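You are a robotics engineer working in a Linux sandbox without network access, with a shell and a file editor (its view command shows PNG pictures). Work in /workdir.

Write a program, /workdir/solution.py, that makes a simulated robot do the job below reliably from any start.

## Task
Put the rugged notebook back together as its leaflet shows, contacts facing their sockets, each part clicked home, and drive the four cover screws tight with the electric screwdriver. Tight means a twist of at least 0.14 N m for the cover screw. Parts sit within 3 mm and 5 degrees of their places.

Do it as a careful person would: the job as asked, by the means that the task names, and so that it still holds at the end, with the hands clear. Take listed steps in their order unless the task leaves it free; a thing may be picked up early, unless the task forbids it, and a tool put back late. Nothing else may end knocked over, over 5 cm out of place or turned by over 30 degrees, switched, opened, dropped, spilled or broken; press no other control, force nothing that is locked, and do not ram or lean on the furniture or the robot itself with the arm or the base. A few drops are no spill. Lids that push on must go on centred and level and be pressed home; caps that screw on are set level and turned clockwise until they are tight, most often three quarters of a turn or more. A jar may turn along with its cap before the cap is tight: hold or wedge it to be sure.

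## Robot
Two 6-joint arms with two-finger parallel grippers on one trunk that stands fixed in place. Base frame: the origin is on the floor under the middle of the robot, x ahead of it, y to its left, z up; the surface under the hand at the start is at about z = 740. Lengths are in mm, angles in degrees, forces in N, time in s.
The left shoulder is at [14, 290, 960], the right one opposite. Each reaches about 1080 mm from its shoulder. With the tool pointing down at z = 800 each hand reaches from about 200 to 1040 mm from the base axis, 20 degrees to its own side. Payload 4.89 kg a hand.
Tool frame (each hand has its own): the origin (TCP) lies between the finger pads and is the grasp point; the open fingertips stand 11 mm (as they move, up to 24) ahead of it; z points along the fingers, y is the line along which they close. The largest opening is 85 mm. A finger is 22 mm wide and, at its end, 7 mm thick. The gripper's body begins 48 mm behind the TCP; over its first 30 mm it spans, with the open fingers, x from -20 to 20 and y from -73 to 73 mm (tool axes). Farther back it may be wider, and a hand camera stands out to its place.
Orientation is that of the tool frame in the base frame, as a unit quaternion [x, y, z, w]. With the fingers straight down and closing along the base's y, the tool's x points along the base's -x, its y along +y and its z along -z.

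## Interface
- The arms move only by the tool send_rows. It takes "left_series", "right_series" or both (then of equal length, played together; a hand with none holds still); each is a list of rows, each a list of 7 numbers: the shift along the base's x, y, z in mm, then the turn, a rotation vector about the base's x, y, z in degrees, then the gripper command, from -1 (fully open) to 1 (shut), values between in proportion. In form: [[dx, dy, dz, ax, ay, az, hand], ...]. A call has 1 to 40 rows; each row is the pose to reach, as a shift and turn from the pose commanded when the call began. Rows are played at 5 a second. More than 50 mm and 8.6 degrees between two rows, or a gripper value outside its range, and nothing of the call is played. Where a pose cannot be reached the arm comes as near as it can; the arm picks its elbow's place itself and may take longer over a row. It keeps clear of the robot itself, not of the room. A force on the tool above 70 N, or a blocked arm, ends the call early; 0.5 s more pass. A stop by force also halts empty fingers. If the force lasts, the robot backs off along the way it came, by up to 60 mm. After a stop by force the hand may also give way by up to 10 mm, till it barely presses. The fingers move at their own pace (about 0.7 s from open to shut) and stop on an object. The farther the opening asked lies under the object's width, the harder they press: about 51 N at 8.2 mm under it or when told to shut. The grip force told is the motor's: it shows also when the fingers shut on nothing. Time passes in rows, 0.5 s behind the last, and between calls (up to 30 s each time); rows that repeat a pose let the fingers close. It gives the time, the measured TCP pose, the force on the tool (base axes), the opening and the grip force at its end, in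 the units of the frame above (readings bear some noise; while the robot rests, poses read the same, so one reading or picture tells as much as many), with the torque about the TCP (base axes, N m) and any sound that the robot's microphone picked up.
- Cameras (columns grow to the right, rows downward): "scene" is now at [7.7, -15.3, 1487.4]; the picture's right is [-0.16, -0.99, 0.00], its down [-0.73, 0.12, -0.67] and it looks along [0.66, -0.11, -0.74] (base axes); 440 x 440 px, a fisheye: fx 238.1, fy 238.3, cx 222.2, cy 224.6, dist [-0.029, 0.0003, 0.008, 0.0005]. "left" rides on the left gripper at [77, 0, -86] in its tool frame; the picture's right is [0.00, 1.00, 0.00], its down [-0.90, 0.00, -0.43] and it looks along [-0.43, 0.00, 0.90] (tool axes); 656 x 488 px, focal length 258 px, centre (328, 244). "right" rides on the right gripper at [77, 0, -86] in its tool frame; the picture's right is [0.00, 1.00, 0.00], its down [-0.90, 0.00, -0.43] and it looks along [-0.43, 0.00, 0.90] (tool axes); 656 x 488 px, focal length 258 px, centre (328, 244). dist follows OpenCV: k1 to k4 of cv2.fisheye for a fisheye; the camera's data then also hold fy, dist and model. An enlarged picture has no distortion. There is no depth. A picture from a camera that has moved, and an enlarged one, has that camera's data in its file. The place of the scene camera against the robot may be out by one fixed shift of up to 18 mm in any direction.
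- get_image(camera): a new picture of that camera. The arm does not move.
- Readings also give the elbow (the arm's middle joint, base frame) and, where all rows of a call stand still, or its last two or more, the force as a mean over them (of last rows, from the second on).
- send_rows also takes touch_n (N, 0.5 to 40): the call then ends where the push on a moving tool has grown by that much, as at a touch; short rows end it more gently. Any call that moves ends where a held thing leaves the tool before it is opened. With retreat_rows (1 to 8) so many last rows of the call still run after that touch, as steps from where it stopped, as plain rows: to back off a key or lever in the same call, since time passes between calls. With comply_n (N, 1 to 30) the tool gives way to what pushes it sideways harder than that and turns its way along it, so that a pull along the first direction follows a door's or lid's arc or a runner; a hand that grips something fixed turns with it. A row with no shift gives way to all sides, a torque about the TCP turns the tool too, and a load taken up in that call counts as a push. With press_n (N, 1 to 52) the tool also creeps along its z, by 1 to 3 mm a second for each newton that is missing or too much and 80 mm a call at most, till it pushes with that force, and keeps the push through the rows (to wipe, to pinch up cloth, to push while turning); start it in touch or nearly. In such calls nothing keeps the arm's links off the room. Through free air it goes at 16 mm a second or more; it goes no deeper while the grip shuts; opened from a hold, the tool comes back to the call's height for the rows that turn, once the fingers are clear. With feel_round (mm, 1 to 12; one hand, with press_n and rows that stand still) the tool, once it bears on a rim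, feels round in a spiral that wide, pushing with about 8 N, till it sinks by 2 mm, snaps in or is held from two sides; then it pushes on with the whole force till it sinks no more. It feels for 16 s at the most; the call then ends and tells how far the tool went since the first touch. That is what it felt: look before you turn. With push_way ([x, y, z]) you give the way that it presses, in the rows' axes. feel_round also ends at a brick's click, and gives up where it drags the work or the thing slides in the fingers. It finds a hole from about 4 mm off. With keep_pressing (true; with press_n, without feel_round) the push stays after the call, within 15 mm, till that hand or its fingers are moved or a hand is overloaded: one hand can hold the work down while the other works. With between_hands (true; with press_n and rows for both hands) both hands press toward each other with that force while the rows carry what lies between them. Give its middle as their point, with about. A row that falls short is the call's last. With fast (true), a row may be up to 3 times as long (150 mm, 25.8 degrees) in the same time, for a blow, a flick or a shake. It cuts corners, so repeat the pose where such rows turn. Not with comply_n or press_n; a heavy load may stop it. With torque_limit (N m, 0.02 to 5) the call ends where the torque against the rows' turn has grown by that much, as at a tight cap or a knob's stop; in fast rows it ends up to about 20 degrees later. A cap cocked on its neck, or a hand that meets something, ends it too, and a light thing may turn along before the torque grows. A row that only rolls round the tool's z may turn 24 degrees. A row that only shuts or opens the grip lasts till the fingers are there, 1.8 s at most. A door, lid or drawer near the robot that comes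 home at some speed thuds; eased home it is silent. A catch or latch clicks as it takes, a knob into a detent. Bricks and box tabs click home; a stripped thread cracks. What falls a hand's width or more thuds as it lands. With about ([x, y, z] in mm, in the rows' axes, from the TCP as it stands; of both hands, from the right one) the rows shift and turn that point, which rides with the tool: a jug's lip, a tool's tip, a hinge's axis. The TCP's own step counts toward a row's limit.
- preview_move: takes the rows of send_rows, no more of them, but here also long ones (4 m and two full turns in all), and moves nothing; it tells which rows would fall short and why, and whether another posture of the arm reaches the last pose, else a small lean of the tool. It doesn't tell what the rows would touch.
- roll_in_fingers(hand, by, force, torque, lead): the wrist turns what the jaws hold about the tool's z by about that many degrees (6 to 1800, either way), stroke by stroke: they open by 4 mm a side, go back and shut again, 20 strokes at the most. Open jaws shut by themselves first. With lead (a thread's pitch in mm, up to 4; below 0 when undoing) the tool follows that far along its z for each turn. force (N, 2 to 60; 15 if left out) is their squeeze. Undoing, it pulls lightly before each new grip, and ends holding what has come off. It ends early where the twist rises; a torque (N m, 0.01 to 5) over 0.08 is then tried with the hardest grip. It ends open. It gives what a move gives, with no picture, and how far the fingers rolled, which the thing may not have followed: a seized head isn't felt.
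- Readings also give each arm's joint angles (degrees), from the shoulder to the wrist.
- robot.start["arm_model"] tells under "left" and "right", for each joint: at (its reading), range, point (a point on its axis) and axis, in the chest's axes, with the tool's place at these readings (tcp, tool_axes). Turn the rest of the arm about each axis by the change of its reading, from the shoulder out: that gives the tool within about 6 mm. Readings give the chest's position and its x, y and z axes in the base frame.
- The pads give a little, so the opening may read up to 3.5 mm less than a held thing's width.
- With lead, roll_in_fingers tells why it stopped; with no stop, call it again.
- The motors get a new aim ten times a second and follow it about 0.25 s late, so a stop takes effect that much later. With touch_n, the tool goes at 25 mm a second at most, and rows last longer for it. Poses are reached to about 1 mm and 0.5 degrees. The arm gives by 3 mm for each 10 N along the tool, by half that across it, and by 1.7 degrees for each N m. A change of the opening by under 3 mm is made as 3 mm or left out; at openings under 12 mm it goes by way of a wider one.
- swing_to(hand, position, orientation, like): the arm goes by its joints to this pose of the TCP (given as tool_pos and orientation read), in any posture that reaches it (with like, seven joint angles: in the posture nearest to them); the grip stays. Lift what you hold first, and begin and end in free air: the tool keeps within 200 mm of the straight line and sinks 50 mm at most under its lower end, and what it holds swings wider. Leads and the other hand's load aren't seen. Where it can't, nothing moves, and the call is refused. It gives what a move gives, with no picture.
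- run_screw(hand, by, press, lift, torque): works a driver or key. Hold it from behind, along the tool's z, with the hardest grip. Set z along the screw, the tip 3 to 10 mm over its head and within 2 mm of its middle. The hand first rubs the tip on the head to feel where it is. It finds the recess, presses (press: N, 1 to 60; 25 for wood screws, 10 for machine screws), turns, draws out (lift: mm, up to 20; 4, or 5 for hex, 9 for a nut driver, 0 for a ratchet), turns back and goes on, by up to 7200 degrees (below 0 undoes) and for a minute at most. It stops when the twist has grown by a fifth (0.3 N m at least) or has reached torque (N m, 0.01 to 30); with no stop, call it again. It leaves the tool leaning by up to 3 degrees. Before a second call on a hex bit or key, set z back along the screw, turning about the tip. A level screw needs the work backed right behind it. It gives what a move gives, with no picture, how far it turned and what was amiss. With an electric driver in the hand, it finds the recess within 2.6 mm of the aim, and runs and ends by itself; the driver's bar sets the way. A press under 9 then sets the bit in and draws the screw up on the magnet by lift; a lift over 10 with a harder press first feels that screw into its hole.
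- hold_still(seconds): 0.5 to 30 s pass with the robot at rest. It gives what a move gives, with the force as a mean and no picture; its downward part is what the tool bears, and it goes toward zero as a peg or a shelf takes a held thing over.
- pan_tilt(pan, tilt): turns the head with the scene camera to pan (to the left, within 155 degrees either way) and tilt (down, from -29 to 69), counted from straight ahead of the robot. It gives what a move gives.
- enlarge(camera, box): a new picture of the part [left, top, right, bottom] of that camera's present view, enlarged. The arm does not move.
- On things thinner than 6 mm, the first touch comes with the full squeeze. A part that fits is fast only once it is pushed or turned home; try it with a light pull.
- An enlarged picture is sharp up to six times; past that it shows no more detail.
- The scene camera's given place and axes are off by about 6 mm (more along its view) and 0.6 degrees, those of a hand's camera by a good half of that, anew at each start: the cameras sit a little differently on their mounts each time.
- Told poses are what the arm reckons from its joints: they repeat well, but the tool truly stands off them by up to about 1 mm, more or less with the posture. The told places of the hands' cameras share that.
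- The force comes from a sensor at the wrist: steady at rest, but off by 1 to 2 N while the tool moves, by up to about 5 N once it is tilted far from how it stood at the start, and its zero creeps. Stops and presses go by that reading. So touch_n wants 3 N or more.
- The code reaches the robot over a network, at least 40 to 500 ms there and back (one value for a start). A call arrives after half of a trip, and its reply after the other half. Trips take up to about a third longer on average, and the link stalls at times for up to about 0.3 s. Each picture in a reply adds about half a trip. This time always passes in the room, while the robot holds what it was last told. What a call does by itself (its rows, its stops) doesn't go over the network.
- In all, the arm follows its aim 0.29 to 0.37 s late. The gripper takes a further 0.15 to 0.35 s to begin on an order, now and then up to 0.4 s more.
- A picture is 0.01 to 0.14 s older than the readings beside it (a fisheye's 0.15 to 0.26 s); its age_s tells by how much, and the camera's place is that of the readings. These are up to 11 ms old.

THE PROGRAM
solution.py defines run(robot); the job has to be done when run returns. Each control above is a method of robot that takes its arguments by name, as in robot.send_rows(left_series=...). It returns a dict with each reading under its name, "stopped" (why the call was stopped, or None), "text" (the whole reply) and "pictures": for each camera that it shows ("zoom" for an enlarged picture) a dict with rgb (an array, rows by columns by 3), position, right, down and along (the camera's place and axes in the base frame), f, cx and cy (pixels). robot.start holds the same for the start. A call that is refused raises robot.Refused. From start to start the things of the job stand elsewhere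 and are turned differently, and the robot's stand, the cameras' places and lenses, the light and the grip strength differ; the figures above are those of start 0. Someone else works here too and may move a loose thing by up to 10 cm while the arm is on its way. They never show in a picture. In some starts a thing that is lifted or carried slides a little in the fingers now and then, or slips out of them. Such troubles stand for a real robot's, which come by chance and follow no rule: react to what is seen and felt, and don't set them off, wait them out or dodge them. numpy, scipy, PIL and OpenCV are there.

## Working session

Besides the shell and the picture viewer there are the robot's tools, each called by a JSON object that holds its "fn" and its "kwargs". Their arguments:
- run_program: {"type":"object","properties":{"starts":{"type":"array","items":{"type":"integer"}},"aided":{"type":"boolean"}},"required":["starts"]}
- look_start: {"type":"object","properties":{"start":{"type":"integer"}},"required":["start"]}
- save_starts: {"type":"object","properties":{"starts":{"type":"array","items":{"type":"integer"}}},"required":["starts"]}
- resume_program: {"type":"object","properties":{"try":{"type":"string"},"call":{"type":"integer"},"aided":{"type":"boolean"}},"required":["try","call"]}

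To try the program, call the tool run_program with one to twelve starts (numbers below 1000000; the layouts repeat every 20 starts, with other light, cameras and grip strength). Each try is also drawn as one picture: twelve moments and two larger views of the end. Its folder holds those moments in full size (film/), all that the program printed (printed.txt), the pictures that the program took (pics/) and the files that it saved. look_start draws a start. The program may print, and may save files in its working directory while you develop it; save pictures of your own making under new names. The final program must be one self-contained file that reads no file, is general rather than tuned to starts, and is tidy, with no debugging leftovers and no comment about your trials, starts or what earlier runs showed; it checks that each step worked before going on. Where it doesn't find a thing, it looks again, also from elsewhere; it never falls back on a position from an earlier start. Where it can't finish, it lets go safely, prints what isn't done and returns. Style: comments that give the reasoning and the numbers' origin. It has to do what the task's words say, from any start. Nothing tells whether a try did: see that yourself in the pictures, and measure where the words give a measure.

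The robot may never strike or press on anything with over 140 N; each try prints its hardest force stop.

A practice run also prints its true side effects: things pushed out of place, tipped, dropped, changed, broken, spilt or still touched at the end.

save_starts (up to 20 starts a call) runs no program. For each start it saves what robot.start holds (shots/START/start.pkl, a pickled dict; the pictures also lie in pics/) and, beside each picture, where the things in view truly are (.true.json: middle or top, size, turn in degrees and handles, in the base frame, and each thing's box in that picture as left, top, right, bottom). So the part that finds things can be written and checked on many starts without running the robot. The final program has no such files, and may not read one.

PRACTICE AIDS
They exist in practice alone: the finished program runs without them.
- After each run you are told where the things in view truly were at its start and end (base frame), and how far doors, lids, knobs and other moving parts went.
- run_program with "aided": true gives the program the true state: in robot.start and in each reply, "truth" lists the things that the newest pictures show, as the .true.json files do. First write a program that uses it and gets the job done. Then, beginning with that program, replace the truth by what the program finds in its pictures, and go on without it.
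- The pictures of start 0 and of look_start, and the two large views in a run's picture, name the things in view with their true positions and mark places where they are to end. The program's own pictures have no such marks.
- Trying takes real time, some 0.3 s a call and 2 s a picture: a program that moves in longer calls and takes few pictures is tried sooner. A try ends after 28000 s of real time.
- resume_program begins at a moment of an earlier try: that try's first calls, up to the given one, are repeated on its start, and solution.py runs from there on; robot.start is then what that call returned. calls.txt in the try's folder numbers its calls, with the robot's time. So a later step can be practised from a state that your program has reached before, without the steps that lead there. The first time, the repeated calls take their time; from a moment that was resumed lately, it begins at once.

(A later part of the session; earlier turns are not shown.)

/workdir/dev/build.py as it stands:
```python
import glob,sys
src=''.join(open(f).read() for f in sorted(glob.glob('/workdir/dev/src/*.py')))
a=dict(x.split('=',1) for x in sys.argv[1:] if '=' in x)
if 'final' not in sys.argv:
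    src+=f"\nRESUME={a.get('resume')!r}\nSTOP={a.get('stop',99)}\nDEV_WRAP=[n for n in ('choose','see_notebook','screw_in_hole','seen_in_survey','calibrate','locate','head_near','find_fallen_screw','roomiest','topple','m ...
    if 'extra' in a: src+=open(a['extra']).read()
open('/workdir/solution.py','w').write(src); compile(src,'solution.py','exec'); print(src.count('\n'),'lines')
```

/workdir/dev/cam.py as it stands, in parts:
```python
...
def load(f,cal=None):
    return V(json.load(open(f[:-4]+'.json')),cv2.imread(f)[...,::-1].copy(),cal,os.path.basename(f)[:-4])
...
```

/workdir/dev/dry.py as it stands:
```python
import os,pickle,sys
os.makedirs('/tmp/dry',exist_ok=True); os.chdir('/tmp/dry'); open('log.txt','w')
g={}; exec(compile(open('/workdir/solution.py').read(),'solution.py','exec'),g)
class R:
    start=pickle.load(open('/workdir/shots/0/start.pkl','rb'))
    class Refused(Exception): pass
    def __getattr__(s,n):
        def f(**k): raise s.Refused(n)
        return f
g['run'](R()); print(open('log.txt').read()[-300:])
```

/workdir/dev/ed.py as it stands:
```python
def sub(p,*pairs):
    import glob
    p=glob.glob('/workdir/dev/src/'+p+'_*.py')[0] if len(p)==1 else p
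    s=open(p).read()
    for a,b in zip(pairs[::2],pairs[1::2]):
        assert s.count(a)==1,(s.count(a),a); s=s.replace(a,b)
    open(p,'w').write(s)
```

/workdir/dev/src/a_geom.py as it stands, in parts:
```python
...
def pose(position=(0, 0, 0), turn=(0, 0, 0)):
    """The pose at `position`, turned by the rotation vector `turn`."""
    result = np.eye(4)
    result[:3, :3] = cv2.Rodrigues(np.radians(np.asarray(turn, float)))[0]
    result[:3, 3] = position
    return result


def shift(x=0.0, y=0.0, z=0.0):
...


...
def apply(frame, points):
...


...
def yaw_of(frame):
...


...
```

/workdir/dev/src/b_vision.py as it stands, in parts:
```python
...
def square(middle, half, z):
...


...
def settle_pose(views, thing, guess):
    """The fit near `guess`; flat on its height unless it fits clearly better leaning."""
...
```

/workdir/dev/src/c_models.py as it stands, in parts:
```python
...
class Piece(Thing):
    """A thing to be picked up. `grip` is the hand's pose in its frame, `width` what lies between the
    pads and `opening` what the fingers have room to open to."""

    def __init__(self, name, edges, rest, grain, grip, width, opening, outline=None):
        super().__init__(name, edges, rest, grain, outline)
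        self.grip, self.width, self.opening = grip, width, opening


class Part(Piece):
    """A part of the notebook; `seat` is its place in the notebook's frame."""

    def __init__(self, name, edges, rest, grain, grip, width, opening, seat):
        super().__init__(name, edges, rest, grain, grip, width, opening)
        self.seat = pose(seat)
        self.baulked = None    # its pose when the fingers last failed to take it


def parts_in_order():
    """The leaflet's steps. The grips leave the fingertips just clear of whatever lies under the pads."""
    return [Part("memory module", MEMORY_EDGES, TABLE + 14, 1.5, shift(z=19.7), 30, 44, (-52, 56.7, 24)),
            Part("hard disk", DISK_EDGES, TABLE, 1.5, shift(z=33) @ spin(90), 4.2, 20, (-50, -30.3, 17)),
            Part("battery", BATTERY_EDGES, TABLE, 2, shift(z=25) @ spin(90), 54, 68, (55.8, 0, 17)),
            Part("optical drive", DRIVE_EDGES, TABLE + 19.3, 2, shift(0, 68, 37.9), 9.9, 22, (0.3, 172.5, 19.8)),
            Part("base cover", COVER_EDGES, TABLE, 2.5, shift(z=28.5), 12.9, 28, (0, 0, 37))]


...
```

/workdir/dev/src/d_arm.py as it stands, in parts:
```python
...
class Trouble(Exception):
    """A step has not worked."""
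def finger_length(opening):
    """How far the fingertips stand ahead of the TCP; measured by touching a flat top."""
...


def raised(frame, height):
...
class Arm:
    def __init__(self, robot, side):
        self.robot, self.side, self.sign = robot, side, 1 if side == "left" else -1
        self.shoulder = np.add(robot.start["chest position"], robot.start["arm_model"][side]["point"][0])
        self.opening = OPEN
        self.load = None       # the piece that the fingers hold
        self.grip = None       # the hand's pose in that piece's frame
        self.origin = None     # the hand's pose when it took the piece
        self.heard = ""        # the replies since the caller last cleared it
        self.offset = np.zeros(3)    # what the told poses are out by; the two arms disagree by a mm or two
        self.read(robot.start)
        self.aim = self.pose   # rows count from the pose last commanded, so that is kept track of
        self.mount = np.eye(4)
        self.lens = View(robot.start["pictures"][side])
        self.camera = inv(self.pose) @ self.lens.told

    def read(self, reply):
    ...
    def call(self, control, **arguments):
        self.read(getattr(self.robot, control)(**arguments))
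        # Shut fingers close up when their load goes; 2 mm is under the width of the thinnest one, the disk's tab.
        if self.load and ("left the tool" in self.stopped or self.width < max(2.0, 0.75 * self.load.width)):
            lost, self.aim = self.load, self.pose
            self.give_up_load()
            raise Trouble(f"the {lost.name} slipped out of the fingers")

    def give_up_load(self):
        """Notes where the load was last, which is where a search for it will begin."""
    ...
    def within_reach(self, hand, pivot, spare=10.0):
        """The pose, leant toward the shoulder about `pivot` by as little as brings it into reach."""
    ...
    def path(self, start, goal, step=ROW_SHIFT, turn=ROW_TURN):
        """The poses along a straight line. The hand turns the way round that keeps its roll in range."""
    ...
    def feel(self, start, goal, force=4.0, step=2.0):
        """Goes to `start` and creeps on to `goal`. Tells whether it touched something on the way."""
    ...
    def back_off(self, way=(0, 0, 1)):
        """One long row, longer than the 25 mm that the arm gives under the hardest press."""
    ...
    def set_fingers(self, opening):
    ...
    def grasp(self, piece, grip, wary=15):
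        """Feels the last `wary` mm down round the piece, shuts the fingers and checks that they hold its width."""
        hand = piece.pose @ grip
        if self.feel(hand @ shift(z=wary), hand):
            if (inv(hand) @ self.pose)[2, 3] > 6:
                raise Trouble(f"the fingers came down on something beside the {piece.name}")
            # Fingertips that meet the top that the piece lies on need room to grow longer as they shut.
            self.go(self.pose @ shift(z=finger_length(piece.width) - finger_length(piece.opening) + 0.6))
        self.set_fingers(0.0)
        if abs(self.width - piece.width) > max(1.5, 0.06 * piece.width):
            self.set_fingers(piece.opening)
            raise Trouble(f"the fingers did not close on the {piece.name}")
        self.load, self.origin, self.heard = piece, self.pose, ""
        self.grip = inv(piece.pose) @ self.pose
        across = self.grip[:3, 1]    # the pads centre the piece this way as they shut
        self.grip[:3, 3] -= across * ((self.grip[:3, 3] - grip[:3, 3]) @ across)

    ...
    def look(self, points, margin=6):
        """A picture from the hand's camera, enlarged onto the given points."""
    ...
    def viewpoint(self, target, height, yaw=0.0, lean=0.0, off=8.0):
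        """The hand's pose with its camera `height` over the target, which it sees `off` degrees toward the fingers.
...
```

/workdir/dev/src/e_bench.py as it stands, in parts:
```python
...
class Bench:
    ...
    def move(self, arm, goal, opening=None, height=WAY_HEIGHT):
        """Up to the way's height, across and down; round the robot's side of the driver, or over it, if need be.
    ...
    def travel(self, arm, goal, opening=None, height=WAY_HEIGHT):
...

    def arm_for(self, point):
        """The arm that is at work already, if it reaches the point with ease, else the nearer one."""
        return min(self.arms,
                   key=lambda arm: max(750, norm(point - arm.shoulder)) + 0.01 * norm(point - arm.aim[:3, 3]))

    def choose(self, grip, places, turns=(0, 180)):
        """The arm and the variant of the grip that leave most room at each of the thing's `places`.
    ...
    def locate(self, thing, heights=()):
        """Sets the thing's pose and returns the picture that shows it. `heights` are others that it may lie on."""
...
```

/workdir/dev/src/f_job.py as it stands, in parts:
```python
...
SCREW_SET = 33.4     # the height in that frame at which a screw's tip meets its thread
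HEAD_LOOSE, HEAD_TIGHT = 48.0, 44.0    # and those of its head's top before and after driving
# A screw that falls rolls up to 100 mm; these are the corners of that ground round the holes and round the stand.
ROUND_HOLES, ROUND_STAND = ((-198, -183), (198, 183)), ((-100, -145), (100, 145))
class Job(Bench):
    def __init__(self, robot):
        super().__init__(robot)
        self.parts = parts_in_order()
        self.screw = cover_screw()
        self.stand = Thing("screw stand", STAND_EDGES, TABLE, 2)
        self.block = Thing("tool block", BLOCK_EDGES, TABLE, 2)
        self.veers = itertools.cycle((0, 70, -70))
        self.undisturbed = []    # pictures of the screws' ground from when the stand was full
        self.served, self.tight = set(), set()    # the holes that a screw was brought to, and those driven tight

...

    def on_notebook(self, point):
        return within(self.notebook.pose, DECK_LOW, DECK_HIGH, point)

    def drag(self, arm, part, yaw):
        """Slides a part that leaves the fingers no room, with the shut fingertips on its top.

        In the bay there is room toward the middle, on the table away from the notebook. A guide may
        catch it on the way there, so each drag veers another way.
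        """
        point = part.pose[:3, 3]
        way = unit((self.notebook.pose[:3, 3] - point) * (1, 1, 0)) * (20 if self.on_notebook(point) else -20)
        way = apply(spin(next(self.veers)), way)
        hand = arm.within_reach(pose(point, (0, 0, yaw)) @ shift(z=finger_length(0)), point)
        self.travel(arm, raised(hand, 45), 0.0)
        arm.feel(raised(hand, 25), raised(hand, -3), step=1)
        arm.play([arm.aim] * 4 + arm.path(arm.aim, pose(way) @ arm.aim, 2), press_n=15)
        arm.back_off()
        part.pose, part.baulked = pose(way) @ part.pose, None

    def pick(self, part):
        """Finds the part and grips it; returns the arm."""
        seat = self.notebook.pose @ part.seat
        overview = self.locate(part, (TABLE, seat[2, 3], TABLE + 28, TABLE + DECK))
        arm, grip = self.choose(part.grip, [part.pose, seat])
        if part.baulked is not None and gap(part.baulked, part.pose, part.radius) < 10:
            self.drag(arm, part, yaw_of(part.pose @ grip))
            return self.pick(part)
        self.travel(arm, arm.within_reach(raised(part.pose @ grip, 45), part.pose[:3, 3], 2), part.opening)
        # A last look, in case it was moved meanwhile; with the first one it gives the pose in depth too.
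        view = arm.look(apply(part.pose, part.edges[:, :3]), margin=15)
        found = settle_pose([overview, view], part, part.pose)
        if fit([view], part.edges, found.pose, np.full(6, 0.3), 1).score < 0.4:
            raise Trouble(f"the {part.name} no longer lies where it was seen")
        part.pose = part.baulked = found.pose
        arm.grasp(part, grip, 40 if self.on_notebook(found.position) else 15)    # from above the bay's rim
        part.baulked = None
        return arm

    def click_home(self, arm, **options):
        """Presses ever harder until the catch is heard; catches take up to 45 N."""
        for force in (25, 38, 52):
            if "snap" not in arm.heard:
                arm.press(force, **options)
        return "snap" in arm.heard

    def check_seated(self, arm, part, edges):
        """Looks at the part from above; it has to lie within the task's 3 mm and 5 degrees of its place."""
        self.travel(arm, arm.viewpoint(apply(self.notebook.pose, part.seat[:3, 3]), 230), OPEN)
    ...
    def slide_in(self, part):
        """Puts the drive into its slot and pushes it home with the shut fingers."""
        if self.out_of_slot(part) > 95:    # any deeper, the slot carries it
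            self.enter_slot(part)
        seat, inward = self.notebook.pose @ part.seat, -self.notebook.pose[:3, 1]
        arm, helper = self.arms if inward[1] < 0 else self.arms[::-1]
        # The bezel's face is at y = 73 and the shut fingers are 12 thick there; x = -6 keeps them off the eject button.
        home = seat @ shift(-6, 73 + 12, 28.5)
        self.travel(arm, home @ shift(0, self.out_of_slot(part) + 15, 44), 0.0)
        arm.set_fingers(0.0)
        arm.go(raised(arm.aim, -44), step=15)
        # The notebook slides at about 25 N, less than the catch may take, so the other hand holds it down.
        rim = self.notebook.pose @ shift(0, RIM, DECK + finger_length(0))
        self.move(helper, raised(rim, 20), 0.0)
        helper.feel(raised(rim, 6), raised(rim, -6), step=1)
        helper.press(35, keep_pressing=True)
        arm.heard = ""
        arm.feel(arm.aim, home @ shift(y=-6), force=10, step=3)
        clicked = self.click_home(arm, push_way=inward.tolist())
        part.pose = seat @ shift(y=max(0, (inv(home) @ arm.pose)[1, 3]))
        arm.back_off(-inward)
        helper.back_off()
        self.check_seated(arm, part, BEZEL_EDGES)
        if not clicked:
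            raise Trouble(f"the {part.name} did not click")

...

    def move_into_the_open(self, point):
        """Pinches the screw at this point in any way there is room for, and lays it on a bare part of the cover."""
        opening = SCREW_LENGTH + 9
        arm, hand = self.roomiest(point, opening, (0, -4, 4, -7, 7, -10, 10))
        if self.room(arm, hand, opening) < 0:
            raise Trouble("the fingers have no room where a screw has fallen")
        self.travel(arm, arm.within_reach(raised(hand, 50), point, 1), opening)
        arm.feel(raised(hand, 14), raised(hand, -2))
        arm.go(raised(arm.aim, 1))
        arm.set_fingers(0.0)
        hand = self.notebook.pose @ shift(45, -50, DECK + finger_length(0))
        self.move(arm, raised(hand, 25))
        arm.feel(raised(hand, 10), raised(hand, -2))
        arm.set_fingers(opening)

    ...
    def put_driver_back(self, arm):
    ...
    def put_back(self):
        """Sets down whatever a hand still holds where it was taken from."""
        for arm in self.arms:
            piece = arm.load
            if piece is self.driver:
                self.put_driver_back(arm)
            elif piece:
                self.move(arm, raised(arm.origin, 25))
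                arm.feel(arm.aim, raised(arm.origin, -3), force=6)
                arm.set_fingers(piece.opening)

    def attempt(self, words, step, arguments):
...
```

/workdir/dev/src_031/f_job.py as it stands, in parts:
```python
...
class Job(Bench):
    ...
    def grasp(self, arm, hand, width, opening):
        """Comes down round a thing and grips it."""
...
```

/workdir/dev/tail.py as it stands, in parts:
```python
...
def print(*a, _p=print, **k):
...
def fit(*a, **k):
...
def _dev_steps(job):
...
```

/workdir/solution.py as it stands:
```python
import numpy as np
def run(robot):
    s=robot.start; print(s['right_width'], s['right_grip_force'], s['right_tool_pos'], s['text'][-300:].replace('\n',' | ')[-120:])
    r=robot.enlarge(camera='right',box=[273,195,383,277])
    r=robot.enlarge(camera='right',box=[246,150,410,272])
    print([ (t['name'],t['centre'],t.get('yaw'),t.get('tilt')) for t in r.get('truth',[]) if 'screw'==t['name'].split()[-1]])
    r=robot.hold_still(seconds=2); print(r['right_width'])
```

View /tmp/m1.png

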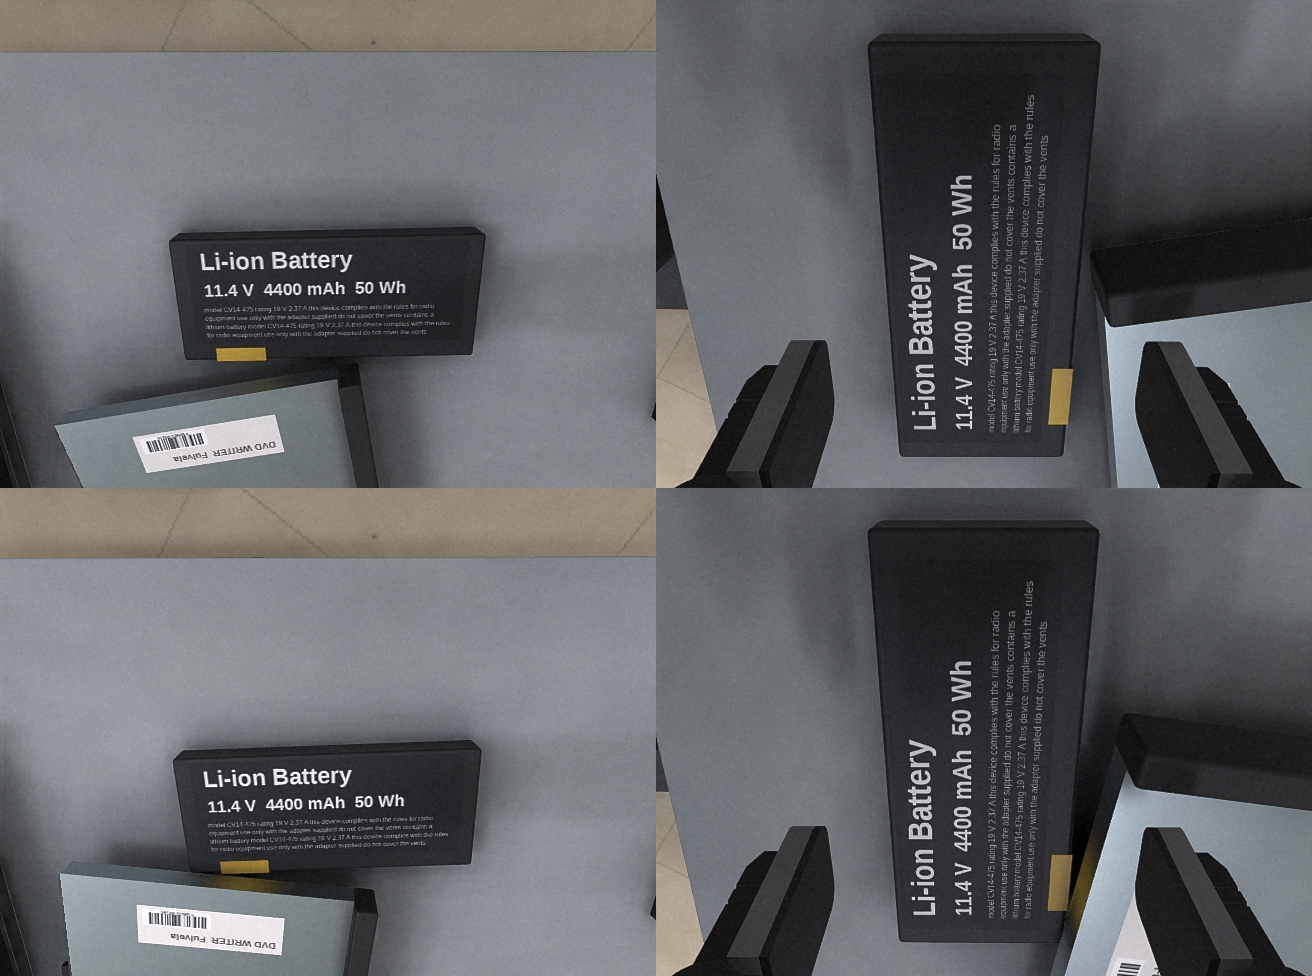

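```bash
cd /workdir && cp -r dev/src dev/src_048 && python3 - <<'E'
import sys; sys.path.insert(0,'/workdir/dev')
from ed import sub
s=open('/workdir/dev/src/f_job.py').read()
a=s.index("    def drag(self, arm, part, yaw):"); b=s.index("    def click_home(")
s=s[:a]+'''    def pick(self, part):
        """Finds the part and grips it; returns the arm.

        One that has come to lie so close to something that it baulked the fingers is first taken
        nearer to an end and laid on the notebook's belly, where there is room all round.
        """
        goal, grip = self.notebook.pose @ part.seat, part.grip
        overview = self.locate(part, (TABLE, goal[2, 3], TABLE + 28, TABLE + DECK))
        hemmed_in = part.span and part.baulked is not None and gap(part.baulked, part.pose, part.radius) < 15
        if hemmed_in:
            goal = pose(apply(self.notebook.pose, BARE_BELLY), (0, 0, yaw_of(part.pose)))
            grip = grip @ shift(x=next(self.asides) * part.span)
        arm, grip = self.choose(grip, [part.pose, goal])
        self.travel(arm, arm.within_reach(raised(part.pose @ grip, 45), part.pose[:3, 3], 2), part.opening)
        # A last look, in case it was moved meanwhile; with the first one it gives the pose in depth too.
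        view = arm.look(apply(part.pose, part.edges[:, :3]), margin=15)
        found = settle_pose([overview, view], part, part.pose)
        if fit([view], part.edges, found.pose, np.full(6, 0.3), 1).score < 0.4:
            raise Trouble(f"the {part.name} no longer lies where it was seen")
        part.pose = part.baulked = found.pose
        arm.grasp(part, grip, 40)    # from above the bay's rim and the other parts
        part.baulked = None
        if hemmed_in:
            self.set_down(arm, goal @ arm.grip, part.opening)
            return self.pick(part)
        return arm

'''+s[b:]
a=s.index("    def on_notebook(self, point):"); b=s.index("    def pick(self, part):")
s=s[:a]+s[b:]
open('/workdir/dev/src/f_job.py','w').write(s)
sub('f','''        self.veers = itertools.cycle((0, 70, -70))
''','''        self.asides = itertools.cycle((1, -1, 0.5, -0.5))    # grips to try on a hemmed-in part, as shares of its span
''',
'''HEAD_LOOSE, HEAD_TIGHT = 48.0, 44.0''','''HEAD_LOOSE, HEAD_TIGHT = 48.0, 44.0''',
'''# A screw that falls rolls''','''BARE_BELLY, BARE_COVER = (0, 170, DECK), (45, -50, DECK)    # flat places in it to lay a part or a screw on
# A screw that falls rolls''',
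'''        arm.set_fingers(0.0)
        hand = self.notebook.pose @ shift(45, -50, DECK + finger_length(0))
        self.move(arm, raised(hand, 25))
        arm.feel(raised(hand, 10), raised(hand, -2))
        arm.set_fingers(opening)
''','''        arm.set_fingers(0.0)
        self.lay_on_cover(arm)
''',
'''    def move_into_the_open(self, point):
        """Pinches the screw at this point in any way there is room for, and lays it on a bare part of the cover."""
''','''    def lay_on_cover(self, arm):
        """Lets a screw that sits anyhow in the fingers down on the cover. Just ajar, they fence it in as it lands."""
        self.set_down(arm, self.notebook.pose @ shift(*BARE_COVER) @ shift(z=finger_length(0)), 12.0)
        arm.set_fingers(SCREW_LENGTH + 9)

    def move_into_the_open(self, point):
        """Pinches the screw at this point in any way there is room for, and lays it on the cover."""
''',
'''            piece = arm.load
            if piece is self.driver:
                self.put_driver_back(arm)
            elif piece:
                self.move(arm, raised(arm.origin, 25))
                arm.feel(arm.aim, raised(arm.origin, -3), force=6)
                arm.set_fingers(piece.opening)
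''','''            if arm.load is self.driver:
                self.put_driver_back(arm)
            elif arm.load:
                self.set_down(arm, arm.origin, arm.load.opening)
            elif arm.lost is self.screw:    # it is so light that the pads squeeze it up into the hand, not out
                self.lay_on_cover(arm)
''')
sub('e','''    def arm_for(self, point):''','''    def set_down(self, arm, hand, opening):
        """Carries what the fingers hold to about this pose of the hand, feels it down and lets go."""
        self.move(arm, raised(hand, 25))
        arm.feel(arm.aim, raised(hand, -3), step=1.5)
        arm.set_fingers(opening)

    def arm_for(self, point):''')
sub('d','''        self.heard = ""        # the replies''','''        self.lost = None       # the piece that has slipped from the pads since the fingers were last set
        self.heard = ""        # the replies''',
'''            lost, self.aim = self.load, self.pose
            self.give_up_load()
            raise Trouble(f"the {lost.name} slipped out of the fingers")
''','''            self.lost, self.aim = self.load, self.pose
            self.give_up_load()
            raise Trouble(f"the {self.lost.name} slipped in the fingers")
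''',
'''        self.give_up_load()
        self.opening = opening
''','''        self.give_up_load()
        self.opening, self.lost = opening, None
''',
'''            if (inv(hand) @ self.pose)[2, 3] > 6:
''','''            if (inv(hand) @ self.pose)[2, 3] > piece.leeway:
''',
'''            self.go(self.pose @ shift(z=finger_length(piece.width) - finger_length(piece.opening) + 0.6))
''','''            self.go(self.pose @ shift(z=0.6 + min(2, finger_length(piece.width) - finger_length(piece.opening))))
''')
sub('c','''    """A thing to be picked up. `grip` is the hand's pose in its frame, `width` what lies between the
    pads and `opening` what the fingers have room to open to."""

    def __init__(self, name, edges, rest, grain, grip, width, opening, outline=None):
        super().__init__(name, edges, rest, grain, outline)
        self.grip, self.width, self.opening = grip, width, opening
''','''    """A thing to be picked up.

    `grip` is the hand's pose in its frame, `width` what lies between the pads and `opening` what the
    fingers have room to open to. Stopped more than `leeway` short, they would ride up over its top.
    """

    def __init__(self, name, edges, rest, grain, grip, width, opening, outline=None, leeway=6):
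        super().__init__(name, edges, rest, grain, outline)
        self.grip, self.width, self.opening, self.leeway = grip, width, opening, leeway
''',
'''    """A part of the notebook; `seat` is its place in the notebook's frame."""

    def __init__(self, name, edges, rest, grain, grip, width, opening, seat):
        super().__init__(name, edges, rest, grain, grip, width, opening)
        self.seat = pose(seat)
''','''    """A part of the notebook. `seat` is its place in the notebook's frame, `span` how far aside it can be gripped."""

    def __init__(self, name, edges, rest, grain, grip, width, opening, seat, leeway=6, span=0):
        super().__init__(name, edges, rest, grain, grip, width, opening, leeway=leeway)
        self.seat, self.span = pose(seat), span
''',
'''30, 44, (-52, 56.7, 24)),''','''30, 44, (-52, 56.7, 24), 4, 28),''',
'''54, 68, (55.8, 0, 17)),''','''54, 68, (55.8, 0, 17), 2, 54),''')
E
sed -i "s/'drag')/'lay_on_cover','set_down')/" dev/build.py; sed -i "s/'veers'/'asides'/" dev/tail.py; grep -n "veers\|on_notebook\|slipped" dev/src/* dev/*.py dev/x/* | grep -v solution_ | cut -c1-150; ls runs/048_start108/state*.pkl runs/048_start107/state* runs/039_start10/state* | tr '\n' ' '; grep -n "^ *9[3-9] " runs/048_start108/calls.txt
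```

```text
dev/src/a_geom.py:6:checked by sound or sight, and begun anew with a fresh look if anything has slipped or been moved.
dev/src/d_arm.py:47:        self.lost = None       # the piece that has slipped from the pads since the fingers were last set
dev/src/d_arm.py:70:            raise Trouble(f"the {self.lost.name} slipped in the fingers")
dev/src/f_job.py:105:        # One that has slipped right into its seat, where it lies a mm high, is not lifted again. It may have clicked.
dev/landed.py:11:        m=re.search(r'!!!!!.*: the (\w+).* slipped',l)
dev/landed.py:25:            elif 'slipped' in x: break
dev/screws.py:14:            w=l.split(': ',1)[-1][:34].replace('the screw slipped out of the finge','DROP').replace('the stand is empty and no fallen
runs/039_start10/state0.pkl runs/039_start10/state118.pkl runs/039_start10/state152.pkl runs/039_start10/state176.pkl runs/039_start10/state196.pkl runs/039_start10/state213.pkl runs/039_start10/state232.pkl runs/039_start10/state251.pkl runs/039_start10/state267.pkl runs/039_start10/state283.pkl runs/039_start10/state299.pkl runs/039_start10/state315.pkl runs/039_start10/state331.pkl runs/039_start10/state347.pkl runs/039_start10/state363.pkl runs/039_start10/state37.pkl runs/039_start10/state62.pkl runs/039_start10/state84.pkl runs/039_start10/state96.pkl runs/048_start107/state0.pkl runs/048_start107/state110.pkl runs/048_start107/state142.pkl runs/048_start107/state166.pkl runs/048_start107/state185.pkl runs/048_start107/state202.pkl runs/048_start107/state221.pkl runs/048_start107/state240.pkl runs/048_start107/state252.pkl runs/048_start107/state264.pkl runs/048_start107/state276.pkl runs/048_start107/state288.pkl runs/048_start107/state300.pkl runs/048_start107/state312.pkl runs/048_start107/state324.pkl runs/048_start107/state38.pkl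 runs/048_start107/state62.pkl runs/048_start107/state86.pkl runs/048_start108/state0.pkl runs/048_start108/state115.pkl runs/048_start108/state137.pkl runs/048_start108/state161.pkl runs/048_start108/state179.pkl runs/048_start108/state214.pkl runs/048_start108/state247.pkl runs/048_start108/state270.pkl runs/048_start108/state294.pkl runs/048_start108/state313.pkl runs/048_start108/state332.pkl runs/048_start108/state351.pkl runs/048_start108/state37.pkl runs/048_start108/state61.pkl runs/048_start108/state85.pkl runs/048_start108/state99.pkl 93:93 181.2 s send_rows
94:94 182.8 s send_rows
95:95 185.6 s send_rows
96:96 186.8 s send_rows
97:97 189.8 s send_rows
98:98 193.0 s send_rows
99:99 193.3 s enlarge
```

```bash
cd /workdir && python3 - <<'E'
import sys; sys.path.insert(0,'/workdir/dev')
from ed import sub
sub('f','''BARE_BELLY, BARE_COVER = (0, 170, DECK), (45, -50, DECK)    # flat places in it to lay a part or a screw on
''','''BARE_BELLY = (0, 170, DECK)                         # a flat place in it to lay a part on
BARE_COVER = [(45, -50, DECK), (-45, 50, DECK)]     # and two for screws, so that they lie apart
''',
'''        self.undisturbed = []''','''        self.bare_places = itertools.cycle(BARE_COVER)
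        self.undisturbed = []''',
'''        self.set_down(arm, self.notebook.pose @ shift(*BARE_COVER) @ shift(z=finger_length(0)), 12.0)
''','''        self.set_down(arm, raised(self.notebook.pose @ pose(next(self.bare_places)), finger_length(0)), 12.0)
''')
E
sed -i "s/'asides'/'asides', 'bare_places'/" dev/tail.py
cat > dev/x/lay_test.py <<'E'

def _dev_steps2(job):
    for words, f, args in _dev_steps(job):
        def g():
            arm = job.arms[1]; arm.aim = arm.pose; arm.opening = 0.0; arm.lost = job.screw
            job.put_back(); arm.back_off()
            job.travel(arm, arm.viewpoint(apply(job.notebook.pose, (0, 0, 40)), 300), OPEN)
            arm.look(square(apply(job.notebook.pose, (0, 0, 40)), 140, 780)); print('N', job.notebook.pose[:2, 3].round(), [l for l in open('log.txt') if 'enlarge' in l][-1][30:], re.findall('thud', arm.heard))
        yield words, g, (); return
import re
Job.steps = _dev_steps2
E
python3 dev/build.py resume=/workdir/runs/048_start107/state166.pkl extra=dev/x/lay_test.py; ls runs/048_start104/state* runs/048_start110/state* runs/041_start38/state* | sed 's/.*runs.//' | tr '\n' ' '
```

```text
1623 lines
041_start38/state0.pkl 041_start38/state114.pkl 041_start38/state138.pkl 041_start38/state172.pkl 041_start38/state196.pkl 041_start38/state216.pkl 041_start38/state233.pkl 041_start38/state249.pkl 041_start38/state266.pkl 041_start38/state314.pkl 041_start38/state337.pkl 041_start38/state37.pkl 041_start38/state62.pkl 041_start38/state76.pkl 041_start38/state90.pkl 048_start104/state0.pkl 048_start104/state107.pkl 048_start104/state139.pkl 048_start104/state162.pkl 048_start104/state181.pkl 048_start104/state198.pkl 048_start104/state217.pkl 048_start104/state236.pkl 048_start104/state258.pkl 048_start104/state37.pkl 048_start104/state61.pkl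 048_start104/state84.pkl 048_start110/state0.pkl 048_start110/state108.pkl 048_start110/state139.pkl 048_start110/state162.pkl 048_start110/state181.pkl 048_start110/state198.pkl 048_start110/state218.pkl 048_start110/state237.pkl 048_start110/state261.pkl 048_start110/state37.pkl 048_start110/state62.pkl 048_start110/state85.pkl 
```

{"fn": "resume_program", "kwargs": {"try": "048_start107", "call": 182, "aided": true}}

```text
start 107: the program ran to its end; ended at 336 s after 11 calls; force stops 0; side effects: none; picture: runs/052_start107/film.png
truly, at the start (base frame, mm): short memory module middle [673.0, 323.0, 756.0], turned -70.0 degrees; tabbed hard disk middle [642.0, 462.0, 749.0], turned -97.0 degrees; flat battery pack middle [381.0, 441.0, 748.0], turned 89.0 degrees; modular optical drive middle [498.0, 405.0, 771.0], turned -173.0 degrees; vented base cover middle [442.0, -250.0, 747.0], turned -12.0 degrees; cover screw middle [670.0, -97.0, 752.0], turned -105.0 degrees; cover screw middle [662.0, -126.0, 752.0], turned -105.0 degrees; cover screw middle [654.0, -155.0, 752.0], turned -105.0 degrees; cover screw middle [647.0, -184.0, 752.0], turned -105.0 degrees; blue screw stand middle [658.0, -140.0, 745.0], turned -105.0 degrees; leaflet middle [834.0, 267.0, 873.0], turned -91.0 degrees; electric cross screwdriver middle [674.0, 103.0, 899.0], turned -90.0 degrees; foam rib middle [673.0, 323.0, 747.0], turned -70.0 degrees; yellow power plug middle [695.0, -445.0, 745.0], turned -90.0 degrees; way bar (green end pushed in: it drives in; red: o middle [670.0, 103.0, 848.0], slid to 5.0 (shut -5.0, open 5.0); yellow power lead middle [590.0, -505.0, 743.0]
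truly, at the end (base frame, mm): modular optical drive middle [491.0, 188.0, 772.0], turned 180.0 degrees; vented base cover middle [490.0, 15.0, 784.0], turned -90.0 degrees; cover screw middle [483.0, -24.0, 783.0], turned -104.0 degrees; cover screw middle [662.0, -126.0, 752.0], turned -105.0 degrees; cover screw middle [654.0, -155.0, 752.0], turned -105.0 degrees; cover screw middle [647.0, -184.0, 752.0], turned -105.0 degrees; boot stick middle [370.0, 660.0, 767.0], turned -90.0 degrees; cooler fan middle [440.0, 605.0, 748.0], turned -90.0 degrees; thumb nut middle [450.0, 700.0, 755.0], turned -90.0 degrees; stick holder middle [370.0, 660.0, 747.0], turned -90.0 degrees; heat sink middle [580.0, 605.0, 760.0], turned -90.0 degrees; foam block middle [498.0, 408.0, 749.0], turned -83.0 degrees; long memory module middle [580.0, 696.0, 765.0], turned -90.0 degrees; yellow power lead middle [590.0, -505.0, 743.0]; thumb nut middle [450.0, 755.0, 755.0], turned -90.0 degrees; long memory module middle [580.0, 722.0, 765.0], turned -90.0 degrees
truly, parts that move: way bar (green end pushed in: it drives in; red: o slides from -5 (shut) to 5 (open) mm: 5 at the start, 5 to 5 on the way, 5 at the end; electric cross screwdriver shaft turns from 0 (shut) to 360 (open) degrees: 0 at the start, 0 to 0 on the way, 0 at the end
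N [489.  15.] 0, 524, 287] drive[491, 188, 772]y180t90 cover[490, 15, 784]y-90t0 screw[483, -24, 783]y-104t77 screw[662, -126, 752]y-105t0 screw[654, -155, 752]y-105t0 screw[647, -184, 752]y-105t0 screwdriver[674, 103, 899]y-90t0
 []
The notebook is back together.
```

```bash
cd /workdir && python3 - <<'E'
import sys; sys.path.insert(0,'/workdir/dev')
from ed import sub
sub('f','''BARE_BELLY = (0, 170, DECK)                         # a flat place in it to lay a part on
BARE_COVER = [(45, -50, DECK), (-45, 50, DECK)]     # and two for screws, so that they lie apart
''','''BARE_BELLY = (0, 170, DECK)                     # a flat place in it to lay a part on
BARE_COVER = [(0, 45, DECK), (0, -45, DECK)]    # and two for screws, far from the edges and from each other
''')
E
python3 dev/build.py resume=/workdir/runs/039_start10/state176.pkl extra=dev/x/lay_test.py
```

```text
1623 lines
```

{"fn": "resume_program", "kwargs": {"try": "039_start10", "call": 192, "aided": true}}

```text
start 10: the program ran to its end; ended at 428 s after 10 calls; force stops 0; side effects: none; picture: runs/053_start10/film.png
truly, at the start (base frame, mm): short memory module middle [742.0, 193.0, 756.0], turned -58.0 degrees; tabbed hard disk middle [714.0, 447.0, 749.0], turned -176.0 degrees; flat battery pack middle [419.0, 370.0, 748.0], turned -93.0 degrees; modular optical drive middle [552.0, 319.0, 771.0], turned 165.0 degrees; vented base cover middle [520.0, -297.0, 747.0], turned -88.0 degrees; cover screw middle [707.0, -128.0, 752.0], turned -96.0 degrees; cover screw middle [704.0, -158.0, 752.0], turned -96.0 degrees; cover screw middle [701.0, -188.0, 752.0], turned -96.0 degrees; cover screw middle [698.0, -218.0, 752.0], turned -96.0 degrees; foam block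 middle [553.0, 321.0, 749.0], turned -105.0 degrees; electric cross screwdriver middle [740.0, -23.0, 899.0], turned -82.0 degrees; way bar (green end pushed in: it drives in; red: o middle [735.0, -24.0, 848.0], slid to 5.0 (shut -5.0, open 5.0); blue screw stand middle [702.0, -173.0, 745.0], turned -96.0 degrees; foam rib middle [742.0, 193.0, 747.0], turned -58.0 degrees; electric cross screwdriver shaft middle [741.0, -23.0, 795.0], turned to 0.0 degrees (shut 0.0, open 360.0); rugged notebook middle [540.0, 30.0, 765.0], turned -90.0 degrees
truly, at the end (base frame, mm): modular optical drive middle [541.0, 137.0, 772.0], turned 180.0 degrees; vented base cover middle [540.0, -35.0, 784.0], turned -90.0 degrees; cover screw middle [541.0, 10.0, 788.0], turned 172.0 degrees; cover screw middle [704.0, -158.0, 752.0], turned -96.0 degrees; cover screw middle [701.0, -188.0, 752.0], turned -96.0 degrees; cover screw middle [698.0, -218.0, 752.0], turned -96.0 degrees; boot stick middle [420.0, 610.0, 767.0], turned -90.0 degrees; stick holder middle [420.0, 610.0, 747.0], turned -90.0 degrees; cooler fan middle [490.0, 555.0, 748.0], turned -90.0 degrees; thumb nut middle [500.0, 650.0, 755.0], turned -90.0 degrees; processor middle [430.0, 710.0, 755.0], turned -90.0 degrees; thumb nut middle [500.0, 705.0, 755.0], turned -90.0 degrees; processor rest middle [430.0, 710.0, 746.0], turned -90.0 degrees; heat sink middle [630.0, 555.0, 760.0], turned -90.0 degrees; long memory module middle [630.0, 646.0, 765.0], turned -90.0 degrees; long memory module middle [630.0, 672.0, 765.0], turned -90.0 degrees
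truly, parts that move: way bar (green end pushed in: it drives in; red: o slides from -5 (shut) to 5 (open) mm: 5 at the start, 5 to 5 on the way, 5 at the end; electric cross screwdriver shaft turns from 0 (shut) to 360 (open) degrees: 0 at the start, 0 to 0 on the way, 0 at the end
N [540. -36.] 0, 516, 281] drive[541, 137, 772]y180t90 cover[540, -35, 784]y-90t0 screw[541, 10, 788]y172t0 screw[704, -158, 752]y-96t0 screw[701, -188, 752]y-96t0 screw[698, -218, 752]y-96t0 screwdriver[740, -23, 899]y-82t0
 []
The notebook is back together.
```

```bash
cd /workdir && python3 dev/build.py resume=/workdir/runs/048_start104/state162.pkl extra=dev/x/lay_test.py
```

```text
1623 lines
```

{"fn": "resume_program", "kwargs": {"try": "048_start104", "call": 178, "aided": true}}

```text
start 104: the program ran to its end; ended at 318 s after 10 calls; force stops 0; side effects: none; picture: runs/054_start104/film.png
truly, at the start (base frame, mm): short memory module middle [848.0, 222.0, 756.0], turned -73.0 degrees; tabbed hard disk middle [763.0, 394.0, 749.0], turned -176.0 degrees; flat battery pack middle [584.0, 313.0, 748.0], turned -95.0 degrees; modular optical drive middle [710.0, 252.0, 771.0], turned 178.0 degrees; vented base cover middle [653.0, -355.0, 747.0], turned -25.0 degrees; cover screw middle [880.0, -186.0, 752.0], turned -99.0 degrees; cover screw middle [875.0, -216.0, 752.0], turned -99.0 degrees; cover screw middle [871.0, -246.0, 752.0], turned -99.0 degrees; cover screw middle [866.0, -275.0, 752.0], turned -99.0 degrees; foam rib middle [848.0, 222.0, 747.0], turned -73.0 degrees; rugged notebook middle [690.0, -20.0, 765.0], turned -90.0 degrees; cooler fan middle [640.0, 505.0, 748.0], turned -90.0 degrees; heat sink middle [780.0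, 505.0, 760.0], turned -90.0 degrees; blue screw stand middle [873.0, -231.0, 745.0], turned -99.0 degrees; electric cross screwdriver middle [884.0, -36.0, 899.0], turned -70.0 degrees; boot stick middle [570.0, 560.0, 767.0], turned -90.0 degrees
truly, at the end (base frame, mm): modular optical drive middle [691.0, 88.0, 772.0], turned 180.0 degrees; vented base cover middle [690.0, -85.0, 784.0], turned -90.0 degrees; cover screw middle [696.0, -41.0, 783.0], turned -105.0 degrees; cover screw middle [875.0, -216.0, 752.0], turned -99.0 degrees; cover screw middle [871.0, -246.0, 752.0], turned -99.0 degrees; cover screw middle [866.0, -275.0, 752.0], turned -99.0 degrees; boot stick middle [570.0, 560.0, 767.0], turned -90.0 degrees; stick holder middle [570.0, 560.0, 747.0], turned -90.0 degrees; processor middle [580.0, 660.0, 755.0], turned -90.0 degrees; processor rest middle [580.0, 660.0, 746.0], turned -90.0 degrees; thumb nut middle [650.0, 600.0, 755.0], turned -90.0 degrees; cooler fan middle [640.0, 505.0, 748.0], turned -90.0 degrees; thumb nut middle [650.0, 655.0, 755.0], turned -90.0 degrees
truly, parts that move: electric cross screwdriver shaft turns from 0 (shut) to 360 (open) degrees: 0 at the start, 0 to 0 on the way, 0 at the end
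N [690. -86.] 0, 519, 288] drive[691, 88, 772]y180t90 cover[690, -85, 784]y-90t0 screw[696, -41, 783]y-105t77 screw[875, -216, 752]y-99t0 screw[871, -246, 752]y-99t0 screw[866, -275, 752]y-99t0 screwdriver[884, -36, 899]y-70t0
 []
The notebook is back together.
```

```bash
cd /workdir && python3 dev/build.py resume=/workdir/runs/048_start108/state99.pkl stop=4
```

```text
1612 lines
```

{"fn": "resume_program", "kwargs": {"try": "048_start108", "call": 98, "aided": true}}

```text
start 108: the program ran to its end; ended at 345 s after 69 calls; force stops 0; side effects: none; picture: runs/055_start108/film.png
truly, at the start (base frame, mm): short memory module middle [775.0, 78.0, 756.0], turned -89.0 degrees; tabbed hard disk middle [761.0, 282.0, 749.0], turned -17.0 degrees; flat battery pack middle [465.0, 313.0, 748.0], turned 88.0 degrees; modular optical drive middle [601.0, 215.0, 771.0], turned -168.0 degrees; vented base cover middle [571.0, -367.0, 747.0], turned -97.0 degrees; cover screw middle [793.0, -311.0, 752.0], turned -106.0 degrees; cover screw middle [785.0, -340.0, 752.0], turned -106.0 degrees; cover screw middle [776.0, -369.0, 752.0], turned -106.0 degrees; cover screw middle [768.0, -397.0, 752.0], turned -106.0 degrees; rugged notebook middle [590.0, -70.0, 765.0], turned -90.0 degrees; foam rib middle [775.0, 78.0, 747.0], turned -89.0 degrees; electric cross screwdriver middle [782.0, -180.0, 899.0], turned -78.0 degrees; blue screw stand middle [781.0, -354.0, 745.0], turned -106.0 degrees; yellow power lead middle [690.0, -655.0, 743.0]; way bar (green end pushed in: it drives in; red: o middle [778.0, -181.0, 848.0], slid to 5.0 (shut -5.0, open 5.0); yellow power plug middle [795.0, -595.0, 745.0], turned -90.0 degrees
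truly, at the end (base frame, mm): short memory module middle [538.0, -78.0, 766.0], turned -90.0 degrees; tabbed hard disk middle [540.0, -166.0, 767.0], turned -90.0 degrees; flat battery pack middle [646.0, -136.0, 766.0], turned -90.0 degrees; modular optical drive middle [603.0, 214.0, 771.0], turned -170.0 degrees; vented base cover middle [571.0, -367.0, 747.0], turned -97.0 degrees; cover screw middle [793.0, -311.0, 752.0], turned -106.0 degrees; cover screw middle [785.0, -340.0, 752.0], turned -106.0 degrees; cover screw middle [776.0, -369.0, 752.0], turned -106.0 degrees; cover screw middle [768.0, -397.0, 752.0], turned -106.0 degrees; boot stick middle [470.0, 510.0, 767.0], turned -90.0 degrees; processor middle [480.0, 610.0, 755.0], turned -90.0 degrees; stick holder middle [470.0, 510.0, 747.0], turned -90.0 degrees; processor rest middle [480.0, 610.0, 746.0], turned -90.0 degrees; thumb nut middle [550.0, 550.0, 755.0], turned -90.0 degrees; cooler fan middle [540.0, 455.0, 748.0], turned -90.0 degrees; long memory module middle [680.0, 572.0, 765.0], turned -90.0 degrees
truly, parts that move: way bar (green end pushed in: it drives in; red: o slides from -5 (shut) to 5 (open) mm: 5 at the start, 5 to 5 on the way, 5 at the end; electric cross screwdriver shaft turns from 0 (shut) to 360 (open) degrees: 0 at the start, 0 to 0 on the way, 0 at the end
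Trouble in fitting the battery: the fingers came down on something beside the battery.
Trouble in fitting the battery: the fingers came down on something beside the battery.
The notebook is back together.
```

```bash
cd /workdir && ls dev dev/src && awk 'length>120' dev/src/*.py && python3 dev/build.py && python3 dev/dry.py && wc -l solution.py
```

```text
dev:
__pycache__
ba.py
ba2.py
build.py
cal.pkl
cam.py
crop.py
drops.py
dry.py
dv.py
ed.py
landed.py
lay.py
lg.sh
lib.py
mont.py
obs.pkl
refine.py
rv.py
screws.py
sil.py
solution_039.py
solution_048.py
src
src_031
src_033
src_048
st.py
sv.py
t_batt.py
t_cal.py
t_part.py
tail.py
x

dev/src:
a_geom.py
b_vision.py
c_models.py
d_arm.py
e_bench.py
f_job.py
1612 lines
Trouble in finding the notebook and the screwdriver: pan_tilt.
Trouble in finding the notebook and the screwdriver: pan_tilt.
Trouble in finding the notebook and the screwdriver: pan_tilt.
Trouble in finding the notebook and the screwdriver: pan_tilt.
Trouble in finding the notebook and the screwdriver: pan_tilt.
Trouble in finding the notebook and the screwdriver: pan_tilt.
Trouble in finding the notebook and the screwdriver: pan_tilt.
Trouble in finding the notebook and the screwdriver: pan_tilt.
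Trouble in withdrawing: send_rows.
Trouble in withdrawing: send_rows.
Not done: finding the notebook and the screwdriver; fitting the memory module; fitting the hard disk; fitting the battery; fitting the optical drive; fitting the base cover; setting screw 1 in its hole; setting screw 2 in its hole; setting screw 3 in its hole; setting screw 4 in its hole; driving the screws and putting the screwdriver back.
ory module; fitting the hard disk; fitting the battery; fitting the optical drive; fitting the base cover; setting screw 1 in its hole; setting screw 2 in its hole; setting screw 3 in its hole; setting screw 4 in its hole; driving the screws and putting the screwdriver back.
END t 0 cpu 0.583696231

1612 solution.py
```

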